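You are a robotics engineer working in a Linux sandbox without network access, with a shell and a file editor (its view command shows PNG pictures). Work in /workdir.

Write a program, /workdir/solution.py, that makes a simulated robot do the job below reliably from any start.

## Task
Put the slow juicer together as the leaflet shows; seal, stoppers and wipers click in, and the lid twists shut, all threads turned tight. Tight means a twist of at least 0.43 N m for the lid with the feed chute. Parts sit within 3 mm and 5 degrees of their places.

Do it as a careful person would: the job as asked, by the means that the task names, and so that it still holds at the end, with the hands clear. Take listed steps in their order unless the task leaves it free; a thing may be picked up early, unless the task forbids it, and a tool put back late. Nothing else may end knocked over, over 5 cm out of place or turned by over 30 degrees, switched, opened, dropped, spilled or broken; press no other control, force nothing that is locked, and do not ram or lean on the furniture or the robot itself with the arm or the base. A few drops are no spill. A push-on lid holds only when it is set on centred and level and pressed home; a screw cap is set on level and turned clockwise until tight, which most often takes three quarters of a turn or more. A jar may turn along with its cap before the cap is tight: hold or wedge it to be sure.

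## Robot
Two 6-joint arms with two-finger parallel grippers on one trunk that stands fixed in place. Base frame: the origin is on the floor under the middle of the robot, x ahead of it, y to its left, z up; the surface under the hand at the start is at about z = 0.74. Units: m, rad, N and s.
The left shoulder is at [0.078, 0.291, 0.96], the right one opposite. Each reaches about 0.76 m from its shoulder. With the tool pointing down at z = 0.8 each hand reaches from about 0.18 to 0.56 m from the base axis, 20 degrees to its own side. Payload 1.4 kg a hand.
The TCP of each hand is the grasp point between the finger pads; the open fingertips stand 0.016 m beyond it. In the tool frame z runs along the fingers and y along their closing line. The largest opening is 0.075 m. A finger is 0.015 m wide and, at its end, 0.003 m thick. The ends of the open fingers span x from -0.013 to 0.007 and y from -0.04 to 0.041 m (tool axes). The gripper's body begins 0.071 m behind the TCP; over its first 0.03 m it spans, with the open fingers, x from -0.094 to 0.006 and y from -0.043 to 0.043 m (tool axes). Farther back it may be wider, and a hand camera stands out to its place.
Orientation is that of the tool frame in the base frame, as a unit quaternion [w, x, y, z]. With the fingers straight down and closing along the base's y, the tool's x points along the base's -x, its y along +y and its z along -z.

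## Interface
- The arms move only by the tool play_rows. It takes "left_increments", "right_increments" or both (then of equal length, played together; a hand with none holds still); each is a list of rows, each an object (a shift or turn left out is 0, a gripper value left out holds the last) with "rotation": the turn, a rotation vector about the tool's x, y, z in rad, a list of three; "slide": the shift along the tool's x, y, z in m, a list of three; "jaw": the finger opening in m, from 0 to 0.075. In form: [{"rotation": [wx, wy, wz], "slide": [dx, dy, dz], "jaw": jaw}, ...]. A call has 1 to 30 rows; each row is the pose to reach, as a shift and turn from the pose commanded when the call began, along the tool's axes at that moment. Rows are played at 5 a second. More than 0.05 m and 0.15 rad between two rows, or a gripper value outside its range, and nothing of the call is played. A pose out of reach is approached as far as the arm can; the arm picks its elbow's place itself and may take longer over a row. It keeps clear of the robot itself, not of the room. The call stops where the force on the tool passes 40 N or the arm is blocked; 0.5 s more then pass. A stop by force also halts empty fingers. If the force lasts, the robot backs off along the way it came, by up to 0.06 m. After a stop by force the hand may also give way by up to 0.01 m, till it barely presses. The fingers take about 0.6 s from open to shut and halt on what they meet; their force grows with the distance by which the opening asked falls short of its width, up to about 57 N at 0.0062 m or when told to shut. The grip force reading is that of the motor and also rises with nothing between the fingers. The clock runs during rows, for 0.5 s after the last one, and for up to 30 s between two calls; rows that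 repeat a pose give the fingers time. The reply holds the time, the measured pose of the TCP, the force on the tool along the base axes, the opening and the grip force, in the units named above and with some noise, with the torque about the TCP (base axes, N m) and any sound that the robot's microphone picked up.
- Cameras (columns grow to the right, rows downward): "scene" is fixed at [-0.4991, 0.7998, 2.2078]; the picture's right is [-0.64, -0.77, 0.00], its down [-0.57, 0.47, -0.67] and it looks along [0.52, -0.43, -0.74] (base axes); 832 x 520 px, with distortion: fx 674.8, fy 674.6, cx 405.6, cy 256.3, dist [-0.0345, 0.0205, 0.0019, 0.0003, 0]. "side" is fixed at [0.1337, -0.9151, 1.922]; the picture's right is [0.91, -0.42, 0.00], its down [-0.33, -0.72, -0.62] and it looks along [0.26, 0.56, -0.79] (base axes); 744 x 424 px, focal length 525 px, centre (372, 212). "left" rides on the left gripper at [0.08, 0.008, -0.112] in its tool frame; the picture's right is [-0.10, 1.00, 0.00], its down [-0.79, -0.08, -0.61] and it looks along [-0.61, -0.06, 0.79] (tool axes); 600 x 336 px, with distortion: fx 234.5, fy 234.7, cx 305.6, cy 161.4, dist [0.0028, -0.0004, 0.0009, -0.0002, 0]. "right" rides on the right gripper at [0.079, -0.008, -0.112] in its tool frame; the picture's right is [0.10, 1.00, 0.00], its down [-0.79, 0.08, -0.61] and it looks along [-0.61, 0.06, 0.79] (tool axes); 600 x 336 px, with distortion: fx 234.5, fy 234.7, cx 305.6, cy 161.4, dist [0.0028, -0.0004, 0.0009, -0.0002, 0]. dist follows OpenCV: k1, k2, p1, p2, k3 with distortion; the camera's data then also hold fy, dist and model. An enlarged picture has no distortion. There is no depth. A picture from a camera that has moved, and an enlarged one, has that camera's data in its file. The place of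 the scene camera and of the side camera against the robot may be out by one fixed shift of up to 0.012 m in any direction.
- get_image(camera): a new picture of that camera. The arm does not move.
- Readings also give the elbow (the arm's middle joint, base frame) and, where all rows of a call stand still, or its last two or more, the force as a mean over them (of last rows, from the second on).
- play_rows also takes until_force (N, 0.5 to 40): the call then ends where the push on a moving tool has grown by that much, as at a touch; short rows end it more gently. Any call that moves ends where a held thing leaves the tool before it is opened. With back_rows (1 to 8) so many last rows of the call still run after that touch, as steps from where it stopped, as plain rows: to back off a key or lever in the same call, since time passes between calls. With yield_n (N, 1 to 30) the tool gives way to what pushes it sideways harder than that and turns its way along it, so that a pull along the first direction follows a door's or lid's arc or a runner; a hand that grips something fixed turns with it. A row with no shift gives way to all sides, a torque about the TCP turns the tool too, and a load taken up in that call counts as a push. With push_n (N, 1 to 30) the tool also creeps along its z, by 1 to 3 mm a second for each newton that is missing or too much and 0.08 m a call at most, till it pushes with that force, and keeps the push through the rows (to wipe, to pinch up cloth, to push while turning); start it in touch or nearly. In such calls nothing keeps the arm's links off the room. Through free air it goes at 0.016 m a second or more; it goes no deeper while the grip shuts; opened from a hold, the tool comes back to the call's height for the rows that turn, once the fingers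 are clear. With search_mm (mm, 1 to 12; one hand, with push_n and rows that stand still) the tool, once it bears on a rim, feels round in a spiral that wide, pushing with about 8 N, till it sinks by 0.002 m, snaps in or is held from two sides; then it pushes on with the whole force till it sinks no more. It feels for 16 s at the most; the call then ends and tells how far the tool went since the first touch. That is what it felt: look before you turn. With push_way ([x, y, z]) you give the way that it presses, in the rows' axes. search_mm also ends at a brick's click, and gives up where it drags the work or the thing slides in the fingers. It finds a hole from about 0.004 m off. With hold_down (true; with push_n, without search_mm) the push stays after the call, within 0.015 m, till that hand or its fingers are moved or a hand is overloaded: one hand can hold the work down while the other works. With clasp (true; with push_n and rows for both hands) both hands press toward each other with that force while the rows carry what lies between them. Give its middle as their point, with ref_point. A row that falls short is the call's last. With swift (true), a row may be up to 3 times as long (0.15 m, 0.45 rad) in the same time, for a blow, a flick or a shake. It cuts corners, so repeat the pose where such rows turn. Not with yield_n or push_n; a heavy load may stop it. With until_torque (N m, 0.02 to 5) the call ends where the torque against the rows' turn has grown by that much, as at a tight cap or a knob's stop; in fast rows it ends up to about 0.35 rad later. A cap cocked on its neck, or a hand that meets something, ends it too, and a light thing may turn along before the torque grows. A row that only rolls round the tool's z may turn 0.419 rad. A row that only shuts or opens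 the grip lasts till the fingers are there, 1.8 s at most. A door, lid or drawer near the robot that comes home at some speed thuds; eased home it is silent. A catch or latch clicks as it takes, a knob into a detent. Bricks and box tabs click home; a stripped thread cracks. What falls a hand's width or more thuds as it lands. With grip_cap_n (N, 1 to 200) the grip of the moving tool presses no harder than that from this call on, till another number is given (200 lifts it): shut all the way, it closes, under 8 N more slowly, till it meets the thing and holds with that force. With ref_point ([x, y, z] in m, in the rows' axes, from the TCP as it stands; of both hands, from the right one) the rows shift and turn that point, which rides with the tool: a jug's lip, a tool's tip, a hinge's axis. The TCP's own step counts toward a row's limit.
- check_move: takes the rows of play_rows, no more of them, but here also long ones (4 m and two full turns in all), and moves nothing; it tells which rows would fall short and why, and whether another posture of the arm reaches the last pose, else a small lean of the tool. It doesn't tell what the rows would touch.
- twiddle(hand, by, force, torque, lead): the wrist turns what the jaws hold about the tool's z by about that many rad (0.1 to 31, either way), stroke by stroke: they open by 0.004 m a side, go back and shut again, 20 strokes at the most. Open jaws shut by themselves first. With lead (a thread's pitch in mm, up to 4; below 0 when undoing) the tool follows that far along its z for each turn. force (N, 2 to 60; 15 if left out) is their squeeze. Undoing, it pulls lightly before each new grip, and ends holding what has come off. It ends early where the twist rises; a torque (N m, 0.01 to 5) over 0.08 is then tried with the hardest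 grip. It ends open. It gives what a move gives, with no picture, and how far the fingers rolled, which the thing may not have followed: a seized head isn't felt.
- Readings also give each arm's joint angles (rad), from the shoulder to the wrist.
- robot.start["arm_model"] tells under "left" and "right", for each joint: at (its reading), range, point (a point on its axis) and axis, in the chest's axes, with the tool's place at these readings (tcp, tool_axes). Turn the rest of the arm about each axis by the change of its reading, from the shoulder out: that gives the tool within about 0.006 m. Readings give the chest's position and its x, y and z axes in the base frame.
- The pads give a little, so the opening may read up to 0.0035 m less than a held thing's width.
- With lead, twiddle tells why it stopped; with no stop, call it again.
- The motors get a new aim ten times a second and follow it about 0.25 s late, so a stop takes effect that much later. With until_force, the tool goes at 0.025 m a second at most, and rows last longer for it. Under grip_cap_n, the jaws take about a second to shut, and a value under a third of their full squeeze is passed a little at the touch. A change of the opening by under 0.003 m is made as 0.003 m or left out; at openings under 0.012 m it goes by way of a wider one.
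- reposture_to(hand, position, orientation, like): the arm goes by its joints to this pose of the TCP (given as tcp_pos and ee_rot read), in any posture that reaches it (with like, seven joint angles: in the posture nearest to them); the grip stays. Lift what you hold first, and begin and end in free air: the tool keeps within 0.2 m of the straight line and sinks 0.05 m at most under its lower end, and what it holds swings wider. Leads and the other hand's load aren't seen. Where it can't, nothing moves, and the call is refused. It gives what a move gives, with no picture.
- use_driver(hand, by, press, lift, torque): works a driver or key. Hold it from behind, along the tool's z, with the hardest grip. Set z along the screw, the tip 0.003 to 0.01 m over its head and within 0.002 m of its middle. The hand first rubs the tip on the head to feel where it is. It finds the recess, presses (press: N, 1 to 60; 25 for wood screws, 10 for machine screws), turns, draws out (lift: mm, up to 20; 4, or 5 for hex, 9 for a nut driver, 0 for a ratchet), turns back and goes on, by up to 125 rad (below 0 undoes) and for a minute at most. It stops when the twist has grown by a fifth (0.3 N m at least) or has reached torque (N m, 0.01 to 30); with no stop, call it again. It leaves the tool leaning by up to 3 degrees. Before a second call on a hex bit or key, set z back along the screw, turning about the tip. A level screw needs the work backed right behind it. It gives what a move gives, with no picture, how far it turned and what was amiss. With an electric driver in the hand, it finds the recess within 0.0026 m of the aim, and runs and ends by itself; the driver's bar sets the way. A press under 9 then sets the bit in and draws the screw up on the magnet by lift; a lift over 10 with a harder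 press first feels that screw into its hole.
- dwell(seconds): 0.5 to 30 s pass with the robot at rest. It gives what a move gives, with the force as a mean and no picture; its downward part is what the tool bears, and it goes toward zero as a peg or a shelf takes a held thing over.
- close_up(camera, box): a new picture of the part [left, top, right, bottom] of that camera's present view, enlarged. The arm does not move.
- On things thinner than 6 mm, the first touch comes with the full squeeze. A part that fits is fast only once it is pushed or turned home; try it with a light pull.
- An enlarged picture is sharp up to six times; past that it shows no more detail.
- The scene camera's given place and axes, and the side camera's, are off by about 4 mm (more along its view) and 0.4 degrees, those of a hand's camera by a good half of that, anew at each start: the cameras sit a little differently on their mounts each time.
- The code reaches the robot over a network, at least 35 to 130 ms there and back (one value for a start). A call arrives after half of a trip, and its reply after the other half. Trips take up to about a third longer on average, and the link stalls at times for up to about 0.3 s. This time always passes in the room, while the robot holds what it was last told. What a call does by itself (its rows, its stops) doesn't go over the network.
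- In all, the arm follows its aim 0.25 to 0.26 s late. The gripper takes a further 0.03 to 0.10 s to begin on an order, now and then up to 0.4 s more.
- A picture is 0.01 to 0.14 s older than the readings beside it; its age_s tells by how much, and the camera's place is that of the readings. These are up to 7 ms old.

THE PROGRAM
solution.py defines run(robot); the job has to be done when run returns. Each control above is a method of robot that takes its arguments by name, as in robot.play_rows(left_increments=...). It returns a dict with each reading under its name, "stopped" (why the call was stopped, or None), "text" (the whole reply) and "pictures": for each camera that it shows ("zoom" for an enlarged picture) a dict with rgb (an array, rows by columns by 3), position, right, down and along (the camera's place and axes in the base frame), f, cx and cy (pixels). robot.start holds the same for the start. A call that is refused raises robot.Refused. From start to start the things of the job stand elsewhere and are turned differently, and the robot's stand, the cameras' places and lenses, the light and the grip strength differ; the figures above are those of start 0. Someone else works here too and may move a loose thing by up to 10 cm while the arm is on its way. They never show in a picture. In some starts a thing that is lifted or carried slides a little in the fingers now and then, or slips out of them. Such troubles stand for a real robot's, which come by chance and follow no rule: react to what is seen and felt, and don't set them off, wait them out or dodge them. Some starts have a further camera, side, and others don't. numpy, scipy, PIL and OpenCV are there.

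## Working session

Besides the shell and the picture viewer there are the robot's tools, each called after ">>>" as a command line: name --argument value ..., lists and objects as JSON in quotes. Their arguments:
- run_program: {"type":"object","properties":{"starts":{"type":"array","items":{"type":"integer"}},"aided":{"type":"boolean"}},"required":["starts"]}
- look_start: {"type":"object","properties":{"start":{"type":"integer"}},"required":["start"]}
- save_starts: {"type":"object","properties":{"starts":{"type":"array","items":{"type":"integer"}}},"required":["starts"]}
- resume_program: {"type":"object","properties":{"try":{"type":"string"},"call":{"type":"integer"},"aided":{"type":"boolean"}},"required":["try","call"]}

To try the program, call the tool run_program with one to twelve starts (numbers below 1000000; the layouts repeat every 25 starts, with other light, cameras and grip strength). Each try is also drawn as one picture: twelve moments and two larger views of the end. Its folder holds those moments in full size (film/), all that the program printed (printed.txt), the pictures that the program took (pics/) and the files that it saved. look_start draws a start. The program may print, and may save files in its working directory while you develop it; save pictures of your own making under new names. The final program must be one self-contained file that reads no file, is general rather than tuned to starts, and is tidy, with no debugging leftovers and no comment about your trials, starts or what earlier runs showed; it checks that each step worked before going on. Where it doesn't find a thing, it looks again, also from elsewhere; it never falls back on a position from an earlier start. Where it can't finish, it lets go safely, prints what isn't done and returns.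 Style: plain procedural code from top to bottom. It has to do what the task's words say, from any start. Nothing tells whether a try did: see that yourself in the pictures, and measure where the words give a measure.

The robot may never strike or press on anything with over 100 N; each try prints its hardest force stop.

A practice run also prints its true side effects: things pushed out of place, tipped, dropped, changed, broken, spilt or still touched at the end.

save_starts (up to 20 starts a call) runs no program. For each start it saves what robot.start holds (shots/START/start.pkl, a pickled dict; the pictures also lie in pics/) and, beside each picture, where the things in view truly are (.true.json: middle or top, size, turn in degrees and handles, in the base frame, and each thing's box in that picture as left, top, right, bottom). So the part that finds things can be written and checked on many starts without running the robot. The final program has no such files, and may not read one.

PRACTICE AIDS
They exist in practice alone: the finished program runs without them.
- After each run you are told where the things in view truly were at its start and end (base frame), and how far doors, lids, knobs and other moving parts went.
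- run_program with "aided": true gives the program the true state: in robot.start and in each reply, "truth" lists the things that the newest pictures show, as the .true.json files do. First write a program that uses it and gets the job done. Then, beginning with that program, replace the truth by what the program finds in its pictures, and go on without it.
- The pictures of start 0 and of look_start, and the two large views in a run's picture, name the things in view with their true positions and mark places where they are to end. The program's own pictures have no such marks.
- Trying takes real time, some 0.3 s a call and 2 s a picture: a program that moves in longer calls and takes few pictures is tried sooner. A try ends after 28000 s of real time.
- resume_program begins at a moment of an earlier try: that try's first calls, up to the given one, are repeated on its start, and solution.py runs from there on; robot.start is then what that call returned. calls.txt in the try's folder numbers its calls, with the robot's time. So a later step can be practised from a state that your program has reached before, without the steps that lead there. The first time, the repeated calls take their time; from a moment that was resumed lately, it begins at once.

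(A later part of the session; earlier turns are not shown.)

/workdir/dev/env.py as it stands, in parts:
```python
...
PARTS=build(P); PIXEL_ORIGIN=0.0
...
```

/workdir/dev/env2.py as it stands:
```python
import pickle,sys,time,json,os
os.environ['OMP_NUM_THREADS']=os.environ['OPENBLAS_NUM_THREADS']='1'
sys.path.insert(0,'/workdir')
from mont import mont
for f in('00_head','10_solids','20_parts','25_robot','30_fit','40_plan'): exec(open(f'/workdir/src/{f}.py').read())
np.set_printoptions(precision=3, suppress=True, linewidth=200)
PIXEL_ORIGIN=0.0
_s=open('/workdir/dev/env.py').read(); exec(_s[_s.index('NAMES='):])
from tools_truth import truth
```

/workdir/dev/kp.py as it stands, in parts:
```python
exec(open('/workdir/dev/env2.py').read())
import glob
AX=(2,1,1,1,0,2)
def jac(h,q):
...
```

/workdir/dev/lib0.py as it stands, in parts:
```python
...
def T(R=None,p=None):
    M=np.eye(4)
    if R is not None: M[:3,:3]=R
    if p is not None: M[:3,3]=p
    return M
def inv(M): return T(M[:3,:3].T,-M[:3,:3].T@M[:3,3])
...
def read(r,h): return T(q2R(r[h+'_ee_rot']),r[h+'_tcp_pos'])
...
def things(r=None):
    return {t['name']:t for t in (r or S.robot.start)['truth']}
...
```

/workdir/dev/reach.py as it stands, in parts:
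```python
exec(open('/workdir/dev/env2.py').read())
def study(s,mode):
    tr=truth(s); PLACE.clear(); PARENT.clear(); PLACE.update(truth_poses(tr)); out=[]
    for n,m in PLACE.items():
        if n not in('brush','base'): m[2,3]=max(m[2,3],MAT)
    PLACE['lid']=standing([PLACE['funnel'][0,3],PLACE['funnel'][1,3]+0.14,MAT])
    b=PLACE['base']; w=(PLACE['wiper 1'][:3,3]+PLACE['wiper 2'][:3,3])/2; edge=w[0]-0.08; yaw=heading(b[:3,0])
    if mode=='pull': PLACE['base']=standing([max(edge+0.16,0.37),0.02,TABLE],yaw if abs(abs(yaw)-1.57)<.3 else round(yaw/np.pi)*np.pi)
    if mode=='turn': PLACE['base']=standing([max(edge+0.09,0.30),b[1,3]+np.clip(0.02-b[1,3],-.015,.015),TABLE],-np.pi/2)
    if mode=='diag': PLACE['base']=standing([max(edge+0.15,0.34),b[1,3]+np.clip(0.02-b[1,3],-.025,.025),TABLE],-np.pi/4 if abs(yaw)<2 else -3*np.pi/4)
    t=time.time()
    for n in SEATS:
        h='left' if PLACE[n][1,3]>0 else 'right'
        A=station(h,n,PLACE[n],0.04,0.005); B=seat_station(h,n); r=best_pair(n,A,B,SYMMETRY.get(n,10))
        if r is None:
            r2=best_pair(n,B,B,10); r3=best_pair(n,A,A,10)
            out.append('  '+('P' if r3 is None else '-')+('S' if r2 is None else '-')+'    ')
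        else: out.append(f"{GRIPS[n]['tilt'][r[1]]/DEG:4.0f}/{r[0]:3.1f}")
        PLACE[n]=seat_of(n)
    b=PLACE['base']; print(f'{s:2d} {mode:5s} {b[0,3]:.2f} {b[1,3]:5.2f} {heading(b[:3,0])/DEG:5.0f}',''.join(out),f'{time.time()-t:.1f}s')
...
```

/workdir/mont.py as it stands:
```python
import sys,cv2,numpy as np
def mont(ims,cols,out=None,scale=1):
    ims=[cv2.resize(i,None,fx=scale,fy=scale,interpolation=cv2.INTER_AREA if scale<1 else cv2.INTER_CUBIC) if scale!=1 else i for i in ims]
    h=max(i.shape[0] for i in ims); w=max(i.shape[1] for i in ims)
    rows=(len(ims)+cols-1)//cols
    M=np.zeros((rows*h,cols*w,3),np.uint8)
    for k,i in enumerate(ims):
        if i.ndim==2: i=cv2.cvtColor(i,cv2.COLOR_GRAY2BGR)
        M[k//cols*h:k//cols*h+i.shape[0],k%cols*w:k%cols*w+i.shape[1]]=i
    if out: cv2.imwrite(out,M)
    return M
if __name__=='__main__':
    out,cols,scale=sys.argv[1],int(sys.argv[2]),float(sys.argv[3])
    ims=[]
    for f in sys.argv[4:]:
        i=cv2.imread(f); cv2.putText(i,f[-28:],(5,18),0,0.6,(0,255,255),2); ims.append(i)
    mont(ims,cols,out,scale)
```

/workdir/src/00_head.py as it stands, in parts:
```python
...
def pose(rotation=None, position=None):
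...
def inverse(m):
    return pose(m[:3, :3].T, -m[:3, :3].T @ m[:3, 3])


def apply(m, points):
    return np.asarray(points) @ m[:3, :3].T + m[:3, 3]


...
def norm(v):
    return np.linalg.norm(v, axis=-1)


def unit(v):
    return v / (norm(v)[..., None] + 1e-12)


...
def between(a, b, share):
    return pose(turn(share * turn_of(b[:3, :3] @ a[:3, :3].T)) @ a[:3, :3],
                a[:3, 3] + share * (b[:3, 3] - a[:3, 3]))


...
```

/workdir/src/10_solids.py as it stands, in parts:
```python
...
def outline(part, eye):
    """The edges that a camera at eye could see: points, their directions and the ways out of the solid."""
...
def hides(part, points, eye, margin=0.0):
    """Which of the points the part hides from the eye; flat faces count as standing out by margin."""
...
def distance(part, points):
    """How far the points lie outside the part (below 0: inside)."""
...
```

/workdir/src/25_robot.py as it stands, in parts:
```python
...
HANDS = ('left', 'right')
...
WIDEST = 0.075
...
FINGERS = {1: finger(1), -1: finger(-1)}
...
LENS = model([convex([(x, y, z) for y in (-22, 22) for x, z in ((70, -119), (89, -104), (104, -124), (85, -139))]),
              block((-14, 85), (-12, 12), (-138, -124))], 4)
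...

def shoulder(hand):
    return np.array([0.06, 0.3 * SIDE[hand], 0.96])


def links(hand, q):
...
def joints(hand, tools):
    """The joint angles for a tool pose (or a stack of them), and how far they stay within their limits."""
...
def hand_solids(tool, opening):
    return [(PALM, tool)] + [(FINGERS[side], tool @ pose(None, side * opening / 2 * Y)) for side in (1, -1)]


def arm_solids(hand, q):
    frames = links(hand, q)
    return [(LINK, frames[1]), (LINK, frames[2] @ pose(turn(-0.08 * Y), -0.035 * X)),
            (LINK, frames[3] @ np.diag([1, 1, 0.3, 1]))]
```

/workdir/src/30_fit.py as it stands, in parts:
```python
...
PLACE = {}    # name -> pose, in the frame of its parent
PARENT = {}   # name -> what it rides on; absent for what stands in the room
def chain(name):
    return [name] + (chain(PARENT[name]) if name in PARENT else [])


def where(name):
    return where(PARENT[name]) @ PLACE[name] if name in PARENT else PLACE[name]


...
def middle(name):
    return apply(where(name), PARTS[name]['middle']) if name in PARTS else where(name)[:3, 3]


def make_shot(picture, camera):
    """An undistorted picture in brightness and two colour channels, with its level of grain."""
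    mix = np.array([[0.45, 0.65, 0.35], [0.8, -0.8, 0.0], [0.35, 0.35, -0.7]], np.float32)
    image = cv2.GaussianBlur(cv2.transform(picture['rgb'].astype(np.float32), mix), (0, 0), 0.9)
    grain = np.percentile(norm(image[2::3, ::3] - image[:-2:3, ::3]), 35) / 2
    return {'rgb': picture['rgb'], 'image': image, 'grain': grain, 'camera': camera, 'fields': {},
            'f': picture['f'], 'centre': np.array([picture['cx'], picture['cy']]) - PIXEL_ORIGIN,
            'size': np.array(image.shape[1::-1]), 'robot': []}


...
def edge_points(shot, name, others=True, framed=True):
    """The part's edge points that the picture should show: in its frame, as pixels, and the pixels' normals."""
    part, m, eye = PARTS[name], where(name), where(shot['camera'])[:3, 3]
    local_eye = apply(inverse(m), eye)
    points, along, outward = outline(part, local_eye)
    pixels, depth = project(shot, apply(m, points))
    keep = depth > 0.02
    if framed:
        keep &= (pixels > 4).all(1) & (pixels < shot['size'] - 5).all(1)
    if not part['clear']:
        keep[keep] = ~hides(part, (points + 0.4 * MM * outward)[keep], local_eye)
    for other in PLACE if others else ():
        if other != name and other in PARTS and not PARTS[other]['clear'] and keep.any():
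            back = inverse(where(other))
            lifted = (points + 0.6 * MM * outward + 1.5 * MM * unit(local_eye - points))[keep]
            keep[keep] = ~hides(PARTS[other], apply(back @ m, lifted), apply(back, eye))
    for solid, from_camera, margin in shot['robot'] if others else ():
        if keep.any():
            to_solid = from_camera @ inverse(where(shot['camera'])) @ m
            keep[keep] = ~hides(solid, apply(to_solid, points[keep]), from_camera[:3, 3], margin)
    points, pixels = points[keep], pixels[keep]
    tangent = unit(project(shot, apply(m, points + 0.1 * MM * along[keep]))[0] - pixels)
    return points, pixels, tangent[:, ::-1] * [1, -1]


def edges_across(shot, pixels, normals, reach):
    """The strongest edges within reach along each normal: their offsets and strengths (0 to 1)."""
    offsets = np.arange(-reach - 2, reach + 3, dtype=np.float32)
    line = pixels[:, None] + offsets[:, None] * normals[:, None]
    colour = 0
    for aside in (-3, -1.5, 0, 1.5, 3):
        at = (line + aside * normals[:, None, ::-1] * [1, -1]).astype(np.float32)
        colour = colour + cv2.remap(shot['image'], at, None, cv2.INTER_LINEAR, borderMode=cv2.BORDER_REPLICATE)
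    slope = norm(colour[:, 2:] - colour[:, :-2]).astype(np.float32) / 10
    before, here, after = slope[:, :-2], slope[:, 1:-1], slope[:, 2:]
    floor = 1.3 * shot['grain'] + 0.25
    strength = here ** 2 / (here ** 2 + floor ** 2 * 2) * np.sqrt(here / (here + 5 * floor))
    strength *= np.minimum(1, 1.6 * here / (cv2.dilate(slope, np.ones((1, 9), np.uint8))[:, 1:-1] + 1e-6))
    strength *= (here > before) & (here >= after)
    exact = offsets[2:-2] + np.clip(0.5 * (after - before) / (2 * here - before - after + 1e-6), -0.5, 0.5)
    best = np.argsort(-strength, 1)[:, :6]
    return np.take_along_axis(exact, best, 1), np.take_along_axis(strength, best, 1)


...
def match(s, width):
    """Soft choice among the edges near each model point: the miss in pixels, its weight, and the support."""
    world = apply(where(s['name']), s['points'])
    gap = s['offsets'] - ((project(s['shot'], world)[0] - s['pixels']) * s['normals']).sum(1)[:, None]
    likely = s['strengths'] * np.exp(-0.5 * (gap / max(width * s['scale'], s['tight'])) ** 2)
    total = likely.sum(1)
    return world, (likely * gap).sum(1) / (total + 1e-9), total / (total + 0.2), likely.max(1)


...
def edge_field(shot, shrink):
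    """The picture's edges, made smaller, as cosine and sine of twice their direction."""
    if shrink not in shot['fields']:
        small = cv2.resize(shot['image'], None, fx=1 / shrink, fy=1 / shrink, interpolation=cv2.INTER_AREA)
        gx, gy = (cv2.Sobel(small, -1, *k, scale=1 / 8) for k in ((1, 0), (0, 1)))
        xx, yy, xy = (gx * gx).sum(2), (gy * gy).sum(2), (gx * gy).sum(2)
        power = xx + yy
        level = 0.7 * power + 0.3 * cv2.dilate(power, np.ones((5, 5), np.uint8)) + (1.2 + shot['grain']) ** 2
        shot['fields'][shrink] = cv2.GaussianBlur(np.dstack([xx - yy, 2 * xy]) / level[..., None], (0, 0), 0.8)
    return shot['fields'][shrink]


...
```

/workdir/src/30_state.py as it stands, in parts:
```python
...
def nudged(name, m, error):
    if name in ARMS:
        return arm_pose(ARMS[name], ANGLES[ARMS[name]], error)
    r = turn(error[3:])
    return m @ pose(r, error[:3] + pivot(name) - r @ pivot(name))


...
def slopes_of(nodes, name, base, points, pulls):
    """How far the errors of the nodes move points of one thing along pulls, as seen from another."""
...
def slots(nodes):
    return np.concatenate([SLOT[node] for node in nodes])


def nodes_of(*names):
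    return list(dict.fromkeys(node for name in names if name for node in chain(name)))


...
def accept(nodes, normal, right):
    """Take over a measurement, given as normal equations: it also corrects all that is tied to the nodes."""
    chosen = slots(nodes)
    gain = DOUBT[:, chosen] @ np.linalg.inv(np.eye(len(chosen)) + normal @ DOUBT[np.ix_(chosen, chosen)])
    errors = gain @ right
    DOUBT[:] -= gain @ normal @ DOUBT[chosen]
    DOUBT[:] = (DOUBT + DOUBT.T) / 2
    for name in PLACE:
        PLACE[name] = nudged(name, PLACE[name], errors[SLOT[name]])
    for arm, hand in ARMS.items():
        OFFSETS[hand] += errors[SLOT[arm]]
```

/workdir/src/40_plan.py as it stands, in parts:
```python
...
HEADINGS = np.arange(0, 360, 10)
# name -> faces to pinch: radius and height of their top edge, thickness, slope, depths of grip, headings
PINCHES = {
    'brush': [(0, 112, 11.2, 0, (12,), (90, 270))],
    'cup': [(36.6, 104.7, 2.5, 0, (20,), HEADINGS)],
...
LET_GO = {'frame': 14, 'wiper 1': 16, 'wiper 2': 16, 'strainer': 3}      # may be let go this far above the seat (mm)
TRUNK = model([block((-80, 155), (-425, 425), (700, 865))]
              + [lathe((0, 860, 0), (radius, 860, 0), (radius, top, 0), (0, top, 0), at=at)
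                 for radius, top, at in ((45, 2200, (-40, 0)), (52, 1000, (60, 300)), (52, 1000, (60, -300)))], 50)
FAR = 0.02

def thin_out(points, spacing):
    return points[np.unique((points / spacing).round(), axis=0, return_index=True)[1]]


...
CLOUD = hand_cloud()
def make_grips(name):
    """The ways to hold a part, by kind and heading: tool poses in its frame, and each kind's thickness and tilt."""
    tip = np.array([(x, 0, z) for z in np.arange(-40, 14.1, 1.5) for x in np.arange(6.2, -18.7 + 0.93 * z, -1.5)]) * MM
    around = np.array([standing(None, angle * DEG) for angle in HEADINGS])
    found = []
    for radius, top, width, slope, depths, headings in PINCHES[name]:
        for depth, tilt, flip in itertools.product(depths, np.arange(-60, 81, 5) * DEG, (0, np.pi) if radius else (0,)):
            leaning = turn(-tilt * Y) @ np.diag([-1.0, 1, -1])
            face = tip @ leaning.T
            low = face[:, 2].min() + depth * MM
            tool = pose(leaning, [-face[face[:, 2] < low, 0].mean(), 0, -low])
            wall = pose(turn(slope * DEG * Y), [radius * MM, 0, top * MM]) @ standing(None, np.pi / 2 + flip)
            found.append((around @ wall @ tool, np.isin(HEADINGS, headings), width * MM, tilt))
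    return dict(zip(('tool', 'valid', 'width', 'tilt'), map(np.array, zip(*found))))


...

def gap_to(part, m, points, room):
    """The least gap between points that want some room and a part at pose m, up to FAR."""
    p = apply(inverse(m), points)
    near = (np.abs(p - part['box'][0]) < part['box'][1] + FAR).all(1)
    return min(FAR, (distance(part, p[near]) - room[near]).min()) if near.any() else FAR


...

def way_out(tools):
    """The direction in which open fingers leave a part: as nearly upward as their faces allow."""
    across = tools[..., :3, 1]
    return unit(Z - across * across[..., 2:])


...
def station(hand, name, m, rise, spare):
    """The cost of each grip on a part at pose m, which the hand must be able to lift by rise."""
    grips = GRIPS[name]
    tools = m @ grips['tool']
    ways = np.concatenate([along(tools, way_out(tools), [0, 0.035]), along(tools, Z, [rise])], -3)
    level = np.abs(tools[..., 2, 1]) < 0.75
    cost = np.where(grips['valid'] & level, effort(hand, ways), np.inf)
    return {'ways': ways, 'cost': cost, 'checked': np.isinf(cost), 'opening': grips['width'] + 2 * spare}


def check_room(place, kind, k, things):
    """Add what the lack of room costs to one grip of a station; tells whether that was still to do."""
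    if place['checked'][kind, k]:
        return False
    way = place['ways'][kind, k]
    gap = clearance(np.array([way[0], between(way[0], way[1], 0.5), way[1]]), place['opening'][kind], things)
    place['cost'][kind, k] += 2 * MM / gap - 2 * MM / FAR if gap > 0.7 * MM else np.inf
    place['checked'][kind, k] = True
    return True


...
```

```bash
cd /workdir && rm src/30_fit.py && cat > src/35_fit.py <<'EOF'

# ---------------------------------------------------------------- fitting models to pictures

OPEN_HAND = dict(FINGERS[1], solids=[], clear=True, middle=np.zeros(3), creases=np.vstack(
    [FINGERS[side]['creases'] + np.eye(13)[1] * side * WIDEST / 2 for side in (1, -1)]))
MODELS = PARTS | dict.fromkeys(HANDS, dict(OPEN_HAND, clear=False))
OPENING = dict.fromkeys(HANDS, WIDEST)


def robot_in_view(camera):
    """The robot's solids that may hide things from a camera: each with the camera's pose in it, and a margin."""
    solids = [(TRUNK, np.eye(4), 0.0)] if camera not in PARENT else []
    for hand in HANDS:
        own = PARENT.get(camera) == hand
        solids += [(part, m, (1 if own else 2.5) * MM) for part, m in hand_solids(where(hand), OPENING[hand])]
        if not own:
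            solids += [(part, m, 5 * MM) for part, m in [(LENS, where(hand))] + arm_solids(hand, ANGLES[hand])]
    return [(part, inverse(m) @ where(camera), margin) for part, m, margin in solids]


def blank_shot(picture, camera):
    return {'camera': camera, 'f': picture['f'], 'centre': np.array([picture['cx'], picture['cy']]),
            'size': np.array(picture['rgb'].shape[1::-1]), 'robot': robot_in_view(camera)}


def make_shot(picture, camera):
    """An undistorted picture in brightness and two colour channels, with its level of grain."""
    mix = np.array([[0.45, 0.65, 0.35], [0.8, -0.8, 0.0], [0.35, 0.35, -0.7]], np.float32)
    image = cv2.GaussianBlur(cv2.transform(picture['rgb'].astype(np.float32), mix), (0, 0), 0.9)
    grain = np.percentile(norm(image[2::3, ::3] - image[:-2:3, ::3]), 35) / 2
    return dict(blank_shot(picture, camera), rgb=picture['rgb'], image=image, grain=grain, fields={})


def project(shot, points):
    p = apply(inverse(where(shot['camera'])), points)
    return shot['centre'] + shot['f'] * p[..., :2] / np.maximum(p[..., 2:], 1e-3), p[..., 2]


def scale_at(shot, name):
    return shot['f'] / max(project(shot, middle(name))[1], 0.07)


def behind_robot(shot, points):
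    local = apply(inverse(where(shot['camera'])), points)
    hidden = np.zeros(len(points), bool)
    for solid, camera, margin in shot['robot']:
        hidden[~hidden] = hides(solid, apply(camera, local[~hidden]), camera[:3, 3], margin)
    return hidden


def edge_points(shot, name, others=True, framed=True):
    """The part's edge points that the picture should show: in its frame, as pixels, and the pixels' normals."""
    part, m, eye = MODELS[name], where(name), where(shot['camera'])[:3, 3]
    local_eye = apply(inverse(m), eye)
    points, along, outward = outline(part, local_eye)
    pixels, depth = project(shot, apply(m, points))
    keep = depth > 0.02
    if framed:
        keep &= (pixels > 4).all(1) & (pixels < shot['size'] - 5).all(1)
    if not part['clear']:
        keep[keep] = ~hides(part, (points + 0.4 * MM * outward)[keep], local_eye)
    if others and name in PARTS:
        lifted = apply(m, points + 0.6 * MM * outward + 1.5 * MM * unit(local_eye - points))
        for other in PLACE:
            if other != name and other in PARTS and not PARTS[other]['clear'] and keep.any():
                back = inverse(where(other))
                keep[keep] = ~hides(PARTS[other], apply(back, lifted[keep]), apply(back, eye))
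        keep[keep] = ~behind_robot(shot, apply(m, points[keep]))
    points, pixels = points[keep], pixels[keep]
    tangent = unit(project(shot, apply(m, points + 0.1 * MM * along[keep]))[0] - pixels)
    return points, pixels, tangent[:, ::-1] * [1, -1]


def edges_across(shot, pixels, normals, reach):
    """The strongest edges within reach along each normal: their offsets and strengths (0 to 1)."""
    offsets = np.arange(-reach - 2, reach + 3, dtype=np.float32)
    line = pixels[:, None] + offsets[:, None] * normals[:, None]
    colour = 0
    for aside in (-3, -1.5, 0, 1.5, 3):
        at = (line + aside * normals[:, None, ::-1] * [1, -1]).astype(np.float32)
        colour = colour + cv2.remap(shot['image'], at, None, cv2.INTER_LINEAR, borderMode=cv2.BORDER_REPLICATE)
    slope = norm(colour[:, 2:] - colour[:, :-2]).astype(np.float32) / 10
    before, here, after = slope[:, :-2], slope[:, 1:-1], slope[:, 2:]
    floor = 1.3 * shot['grain'] + 0.25
    strength = here ** 2 / (here ** 2 + floor ** 2 * 2) * np.sqrt(here / (here + 5 * floor))
    strength *= np.minimum(1, 1.6 * here / (cv2.dilate(slope, np.ones((1, 9), np.uint8))[:, 1:-1] + 1e-6))
    strength *= (here > before) & (here >= after)
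    exact = offsets[2:-2] + np.clip(0.5 * (after - before) / (2 * here - before - after + 1e-6), -0.5, 0.5)
    best = np.argsort(-strength, 1)[:, :6]
    return np.take_along_axis(exact, best, 1), np.take_along_axis(strength, best, 1)


def scan(shot, name, reach):
    """Gather the picture's edges near the model's."""
    points, pixels, normals = edge_points(shot, name)
    if len(points) < 6:
        return None
    scale = scale_at(shot, name)
    offsets, strengths = edges_across(shot, pixels, normals, int(np.clip(reach * scale, 5, 45)))
    return dict(shot=shot, name=name, points=points, pixels=pixels, normals=normals, scale=scale,
                offsets=offsets, strengths=strengths)


def match(s, width):
    """Soft choice among the edges near each model point: the miss in pixels, its weight, and the support."""
    world = apply(where(s['name']), s['points'])
    gap = s['offsets'] - ((project(s['shot'], world)[0] - s['pixels']) * s['normals']).sum(1)[:, None]
    likely = s['strengths'] * np.exp(-0.5 * gap ** 2 / max((width * s['scale']) ** 2, 0.64 + (0.2 * MM * s['scale']) ** 2))
    total = likely.sum(1)
    return world, (likely * gap).sum(1) / (total + 1e-9), total / (total + 0.2), likely.max(1)


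def pixel_slopes(nodes, shot, name, world, normals):
    """How the errors of the nodes move the pixels of a thing's points along their normals."""
    camera = where(shot['camera'])
    p = apply(inverse(camera), world)
    pulls = np.c_[normals, -(normals * p[:, :2]).sum(1) / p[:, 2]] * shot['f'] / p[:, 2:]
    return slopes_of(nodes, name, shot['camera'], world, pulls @ camera[:3, :3].T)


def edge_field(shot, shrink):
    """The picture's edges, made smaller, as cosine and sine of twice their direction."""
    if shrink not in shot['fields']:
        small = cv2.resize(shot['image'], None, fx=1 / shrink, fy=1 / shrink, interpolation=cv2.INTER_AREA)
        gx, gy = (cv2.Sobel(small, -1, *k, scale=1 / 8) for k in ((1, 0), (0, 1)))
        xx, yy, xy = (gx * gx).sum(2), (gy * gy).sum(2), (gx * gy).sum(2)
        power = xx + yy
        level = 0.7 * power + 0.3 * cv2.dilate(power, np.ones((5, 5), np.uint8)) + (1.2 + shot['grain']) ** 2
        shot['fields'][shrink] = cv2.GaussianBlur(np.dstack([xx - yy, 2 * xy]) / level[..., None], (0, 0), 0.8)
    return shot['fields'][shrink]


def agreement(shot, at, normals, shrink):
    """How well each row of pixels (in the picture made smaller) lies on edges across the normals."""
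    nx, ny = normals.T.astype(np.float32)
    found = cv2.remap(edge_field(shot, shrink), at.astype(np.float32), None, cv2.INTER_LINEAR)
    return found.reshape(len(at), -1) @ np.stack([nx * nx - ny * ny, 2 * nx * ny], 1).ravel() / len(nx)


def best_shift(shot, name, doubt):
    """The shift in pixels that lays a thing's outline on the picture's, given that shift's covariance."""
    _, pixels, normals = edge_points(shot, name)
    if len(pixels) < 10:
        return None
    pick = np.linspace(0, len(pixels) - 1, min(len(pixels), 200)).astype(int)
    scale = scale_at(shot, name)
    doubt = doubt + np.eye(2) * (0.7 * MM * scale) ** 2
    reach = 3.5 * np.sqrt(np.linalg.eigvalsh(doubt)[1])
    shrink = int(np.clip(round(min(reach / 14, scale * MODELS[name]['radius'] / 14)), 1, 6))
    steps = min(int(reach / shrink) + 1, 70)
    shifts = np.mgrid[-steps:steps + 1, -steps:steps + 1].reshape(2, -1).T * float(shrink)
    unlikely = (shifts @ np.linalg.inv(doubt) * shifts).sum(1) / 3.5 ** 2
    shifts, unlikely = shifts[unlikely < 1], unlikely[unlikely < 1]
    at = ((pixels[pick] + 0.5) / shrink - 0.5).astype(np.float32) + (shifts / shrink).astype(np.float32)[:, None]
    scores = agreement(shot, at, normals[pick], shrink) * (1 - 0.2 * unlikely)
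    return shifts[np.argmax(scores)] if scores.max() > 0.12 else None


def fit(views):
    """The poses that lay the models' edges on those of the pictures; views are (shot, name) pairs.

    Nothing is changed. Gives the normal equations, the fitted poses, and each view's support (0 to 1).
    """
    nodes = nodes_of(*(node for shot, name in views for node in (name, shot['camera'])))
    before = {node: PLACE[node] for node in nodes}
    prior = doubt = DOUBT[np.ix_(slots(nodes), slots(nodes))]
    errors, normal, right = np.zeros(len(prior)), np.zeros_like(prior), np.zeros(len(prior))

    def solve():
        after = prior @ np.linalg.inv(np.eye(len(prior)) + normal @ prior)
        for node, error in zip(nodes, np.split(after @ right, np.cumsum([SIZES[node] for node in nodes]))):
            PLACE[node] = nudged(node, before[node], error)
        return after @ right, after

    widths = []
    for shot, name in views:
        points, _, normals = edge_points(shot, name)
        if len(points) < 6:
            widths.append(MM)
            continue
        world, scale = apply(where(name), points), scale_at(shot, name)
        slopes = pixel_slopes(nodes, shot, name, np.tile(world.mean(0), (2, 1)), np.eye(2))
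        unsure = slopes @ doubt @ slopes.T
        shift = best_shift(shot, name, unsure) if np.trace(unsure) > (1.2 * MM * scale) ** 2 else None
        if shift is not None:
            normal += slopes.T @ slopes / (0.7 * MM * scale) ** 2
            right += slopes.T @ (shift + slopes @ errors) / (0.7 * MM * scale) ** 2
            errors, doubt = solve()
        slopes = pixel_slopes(nodes, shot, name, apply(where(name), points), normals)
        widths.append(np.clip(np.sqrt((slopes @ doubt * slopes).sum(1).mean()) / scale, 0.6 * MM, 3.5 * MM))
    for wide, narrow in ((1.2, 0.6), (0.5, 0.2), (0.15, 0.0)):
        scans = [scan(shot, name, 3 * wide * width + MM) for (shot, name), width in zip(views, widths)]
        for share in np.linspace(wide, narrow, 3):
            normal, right = 0 * normal, 0 * right
            for s, width in zip(scans, widths):
                if s:
                    world, miss, weight, _ = match(s, share * width)
                    noise = (0.25 + ((0.2 * MM) ** 2 + (0.3 * share * width) ** 2) * s['scale'] ** 2) * max(1, len(miss) / 40)
                    slopes = pixel_slopes(nodes, s['shot'], s['name'], world, s['normals'])
                    weighted = slopes.T * weight / noise
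                    normal += weighted @ slopes
                    right += weighted @ ((1.3 if share else 1) * miss + slopes @ errors)
            errors, doubt = solve()
    result = {'equations': (nodes, normal, right), 'where': {name: where(name) for _, name in views},
              'support': np.array([match(s, 0)[3].mean() if s else 0.0 for s in scans]),
              'count': np.array([len(s['points']) if s else 0 for s in scans])}
    PLACE.update(before)
    return result
EOF
python - <<'EOF'
s=open('/workdir/src/40_plan.py').read()
a=s.index('TRUNK = model'); b=s.index('FAR = 0.02')
trunk=s[a:b]; s=s[:a]+s[b:]
r=open('/workdir/src/25_robot.py').read()
r=r.replace("\n\n\ndef shoulder","\n"+trunk+"\n\ndef shoulder")
open('/workdir/src/25_robot.py','w').write(r)
a=s.index('def gap_to'); b=s.index('def way_out')
s=s[:a]+'''def gaps_to(part, m, points, room):
    """The gaps between points that want some room and a part at pose m, up to FAR."""
    p = apply(inverse(m), points)
    near = np.flatnonzero((np.abs(p - part['box'][0]) < part['box'][1] + FAR).all(1))
    gaps = np.full(len(points), FAR)
    gaps[near] = np.minimum(FAR, distance(part, p[near]) - room[near])
    return gaps


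def held_by(hand):
    return next((name for name in PARTS if PARENT.get(name) == hand), None)


def other(hand):
    return HANDS[hand == 'left']


def obstacles(skip=()):
    return [(PARTS[name], where(name)) for name in PLACE
            if name in PARTS and name not in skip and chain(name)[-1] not in ARMS]


def whole_arm(hand, tool, opening=WIDEST):
    return hand_solids(tool, opening) + [(LENS, tool)] + arm_solids(hand, joints(hand, tool)[0])


def gaps_of(poses, points, room, things):
    """The least gap, at each of the poses, between points that ride on it and the things."""
    points = (points @ poses[:, :3, :3].transpose(0, 2, 1) + poses[:, None, :3, 3]).reshape(-1, 3)
    room = np.tile(room, len(poses))
    centre, half = (points.max(0) + points.min(0)) / 2, np.ptp(points, axis=0) / 2
    gaps = np.minimum(FAR, points[:, 2] - room - MAT + 2 * MM)
    for part, m in things:
        if (np.abs(apply(m, part['middle']) - centre) < half + part['radius'] + FAR).all():
            gaps = np.minimum(gaps, gaps_to(part, m, points, room + 5 * MM * (part is TRUNK)))
    return gaps.reshape(len(poses), -1).min(1)


def clearance(tools, opening, things, load=None):
    """The least gap, at each pose, between the hand with its load and the things, the mats and the trunk."""
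    points, room = CLOUD[:, :3] + np.outer(CLOUD[:, 3] * opening, Y), CLOUD[:, 4]
    if load:
        carried = apply(PLACE[load], thin_out(PARTS[load]['skin'], 0.01))
        points, room = np.vstack([points, carried]), np.r_[room, np.zeros(len(carried))]
    return gaps_of(np.array(tools), points, room, things + [(TRUNK, np.eye(4))])


'''+s[b:]
s=s.replace("place['opening'][kind], things)\n","place['opening'][kind], things).min()\n").replace("np.array([way[0], between(way[0], way[1], 0.5), way[1]])","[way[0], between(way[0], way[1], 0.5), way[1]]")
# sticks are pinched across their axis
s=s.replace('''# name -> faces to pinch: radius and height of their top edge, thickness, slope, depths of grip, headings
PINCHES = {
    'brush': [(0, 112, 11.2, 0, (12,), (90, 270))],''','''# name -> faces to pinch: radius and height of their top edge, thickness, slope, depths of grip, headings.
# With a depth below 0 the fingers cross the part's axis at that height, and reach so far beyond it.
PINCHES = {
    'brush': [(0, 52, 11.8, 0, (-8,), HEADINGS)],''')
s=s.replace('''            low = face[:, 2].min() + depth * MM
            tool = pose(leaning, [-face[face[:, 2] < low, 0].mean(), 0, -low])
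''','''            if depth > 0:
                low = face[:, 2].min() + depth * MM
                tool = pose(leaning, [-face[face[:, 2] < low, 0].mean(), 0, -low])
            elif abs(tilt) > 30 * DEG:
                axis = face[np.argmax(face[:, 0] * tilt), 0] + np.sign(tilt) * depth * MM
                tool = pose(leaning, [-axis, 0, -face[np.abs(face[:, 0] - axis) < MM, 2].mean()])
            else:
                continue
''').replace("np.arange(-60, 81, 5) * DEG","np.arange(-70, 81, 5) * DEG")
s=s.replace("level = np.abs(tools[..., 2, 1]) < 0.75","level = np.abs(tools[..., 2, 1]) < (0.75 if name == 'funnel' else 0.45)")
open('/workdir/src/40_plan.py','w').write(s)
e=open('/workdir/dev/env2.py').read()
e=e.replace("for f in('00_head','10_solids','20_parts','25_robot','30_fit','40_plan'): exec(open(f'/workdir/src/{f}.py').read())","import glob\nfor f in sorted(glob.glob('/workdir/src/*.py')): exec(compile(open(f).read(),f,'exec'))")
open('/workdir/dev/env2.py','w').write(e)
EOF
sed -i 's/for n in SEATS:$/for n in os.environ.get("N","").split(",") if os.environ.get("N") else SEATS:/' dev/reach.py; N=brush python dev/reach.py turn
```

```text
                           brush   cup     beaker  sieve   drum    seal    juice s pulp st frame   wiper 1 wiper 2 straine auger   lid     funnel  pusher  
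 0 turn  0.33 -0.02   -90  -50/1.8 0.5s
 1 turn  0.30  0.02   -90  -50/1.7 0.5s
 2 turn  0.30 -0.06   -90   65/2.9 0.4s
 3 turn  0.30  0.02   -90  -50/1.6 0.5s
 4 turn  0.30 -0.09   -90   65/2.9 0.2s
 5 turn  0.42  0.02   -90  -40/1.2 0.3s
 6 turn  0.37 -0.02   -90  -55/2.4 0.5s
 7 turn  0.30  0.03   -90  -50/1.6 0.5s
 8 turn  0.30  0.02   -90  -50/1.7 0.5s
 9 turn  0.32 -0.04   -90   65/2.9 0.4s
10 turn  0.30  0.06   -90  -50/1.4 0.4s
11 turn  0.38 -0.06   -90   65/2.8 0.4s
12 turn  0.31  0.02   -90  -45/1.3 0.4s
13 turn  0.30 -0.02   -90  -55/2.1 0.5s
14 turn  0.43  0.02   -90  -50/1.5 0.4s
15 turn  0.30  0.02   -90  -50/1.9 0.5s
16 turn  0.37 -0.04   -90  -50/1.7 0.4s
17 turn  0.32  0.01   -90   65/2.8 0.4s
18 turn  0.38  0.02   -90   65/2.4 0.7s
19 turn  0.38  0.03   -90  -40/1.4 0.5s
```

```bash
cd /workdir && ls -la . src dev && wc -l src/*.py
```

```text
.:
total 64
drwxr-xr-x 10 agent agent 4096 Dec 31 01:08 .
drwxr-xr-x 22 root  root  4096 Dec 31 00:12 ..
drwxr-xr-x  2 agent agent 4096 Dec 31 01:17 dev
-rw-r--r--  1 agent agent  803 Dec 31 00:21 mont.py
drwxr-xr-x  2 agent agent 4096 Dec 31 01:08 old
drwxr-xr-x  2 agent agent 4096 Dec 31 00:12 pics
drwxr-xr-x 22 agent agent 4096 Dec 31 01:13 runs
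drwxr-xr-x 22 agent agent 4096 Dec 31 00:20 shots
-rw-r--r--  1 agent agent 8759 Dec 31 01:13 solution.py
drwxr-xr-x  2 agent agent 4096 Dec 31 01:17 src
drwxr-xr-x  3 agent agent 4096 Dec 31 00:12 start0
-rw-r--r--  1 agent agent  732 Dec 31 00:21 tools_truth.py
drwxr-xr-x  2 agent agent 4096 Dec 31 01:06 v

dev:
total 490680
drwxr-xr-x  2 agent agent      4096 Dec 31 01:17 .
drwxr-xr-x 10 agent agent      4096 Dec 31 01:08 ..
-rw-r--r--  1 agent agent 386126347 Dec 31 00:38 AB.pkl
-rw-r--r--  1 agent agent      4321 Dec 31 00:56 P.json
-rw-r--r--  1 agent agent   7719422 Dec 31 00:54 al1.pkl
-rw-r--r--  1 agent agent  10813550 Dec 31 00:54 al11.pkl
-rw-r--r--  1 agent agent   5664724 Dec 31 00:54 al14.pkl
-rw-r--r--  1 agent agent   8131884 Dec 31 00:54 al2.pkl
-rw-r--r--  1 agent agent   8197179 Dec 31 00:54 al5.pkl
-rw-r--r--  1 agent agent   6418988 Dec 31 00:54 al7.pkl
-rw-r--r--  1 agent agent      3517 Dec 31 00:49 align.py
-rw-r--r--  1 agent agent      1081 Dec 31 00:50 armfit.py
-rw-r--r--  1 agent agent       768 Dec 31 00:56 e1.py
-rw-r--r--  1 agent agent      2998 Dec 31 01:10 e2.py
-rw-r--r--  1 agent agent      1251 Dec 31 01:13 e3.py
-rw-r--r--  1 agent agent      1798 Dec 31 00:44 e_survey.py
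-rw-r--r--  1 agent agent      2682 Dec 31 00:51 env.py
-rw-r--r--  1 agent agent       431 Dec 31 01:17 env2.py
-rw-r--r--  1 agent agent      1124 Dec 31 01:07 kp.py
-rw-r--r--  1 agent agent      7508 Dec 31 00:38 lib0.py
-rw-r--r--  1 agent agent      6121 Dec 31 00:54 params.py
-rw-r--r--  1 agent agent      1263 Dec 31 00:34 prof.py
-rw-r--r--  1 agent agent      1621 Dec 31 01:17 reach.py
-rw-r--r--  1 agent agent      3275 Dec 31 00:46 shape.py
-rw-r--r--  1 agent agent      1911 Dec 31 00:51 shape2.py
-rw-r--r--  1 agent agent       560 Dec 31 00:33 showv.py
-rw-r--r--  1 agent agent      1396 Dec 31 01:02 top.py
-rw-r--r--  1 agent agent      1058 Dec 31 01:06 top2.py
-rw-r--r--  1 agent agent  69257854 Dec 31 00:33 views13.pkl

src:
total 60
drwxr-xr-x  2 agent agent  4096 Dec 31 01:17 .
drwxr-xr-x 10 agent agent  4096 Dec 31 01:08 ..
-rw-r--r--  1 agent agent  2003 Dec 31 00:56 00_head.py
-rw-r--r--  1 agent agent  7732 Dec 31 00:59 10_solids.py
-rw-r--r--  1 agent agent  3916 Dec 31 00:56 20_parts.py
-rw-r--r--  1 agent agent  3827 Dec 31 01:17 25_robot.py
-rw-r--r--  1 agent agent  5394 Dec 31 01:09 30_state.py
-rw-r--r--  1 agent agent 11198 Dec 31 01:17 35_fit.py
-rw-r--r--  1 agent agent  9210 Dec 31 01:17 40_plan.py
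   92 src/00_head.py
  161 src/10_solids.py
   63 src/20_parts.py
   85 src/25_robot.py
  144 src/30_state.py
  208 src/35_fit.py
  192 src/40_plan.py
  945 total
```

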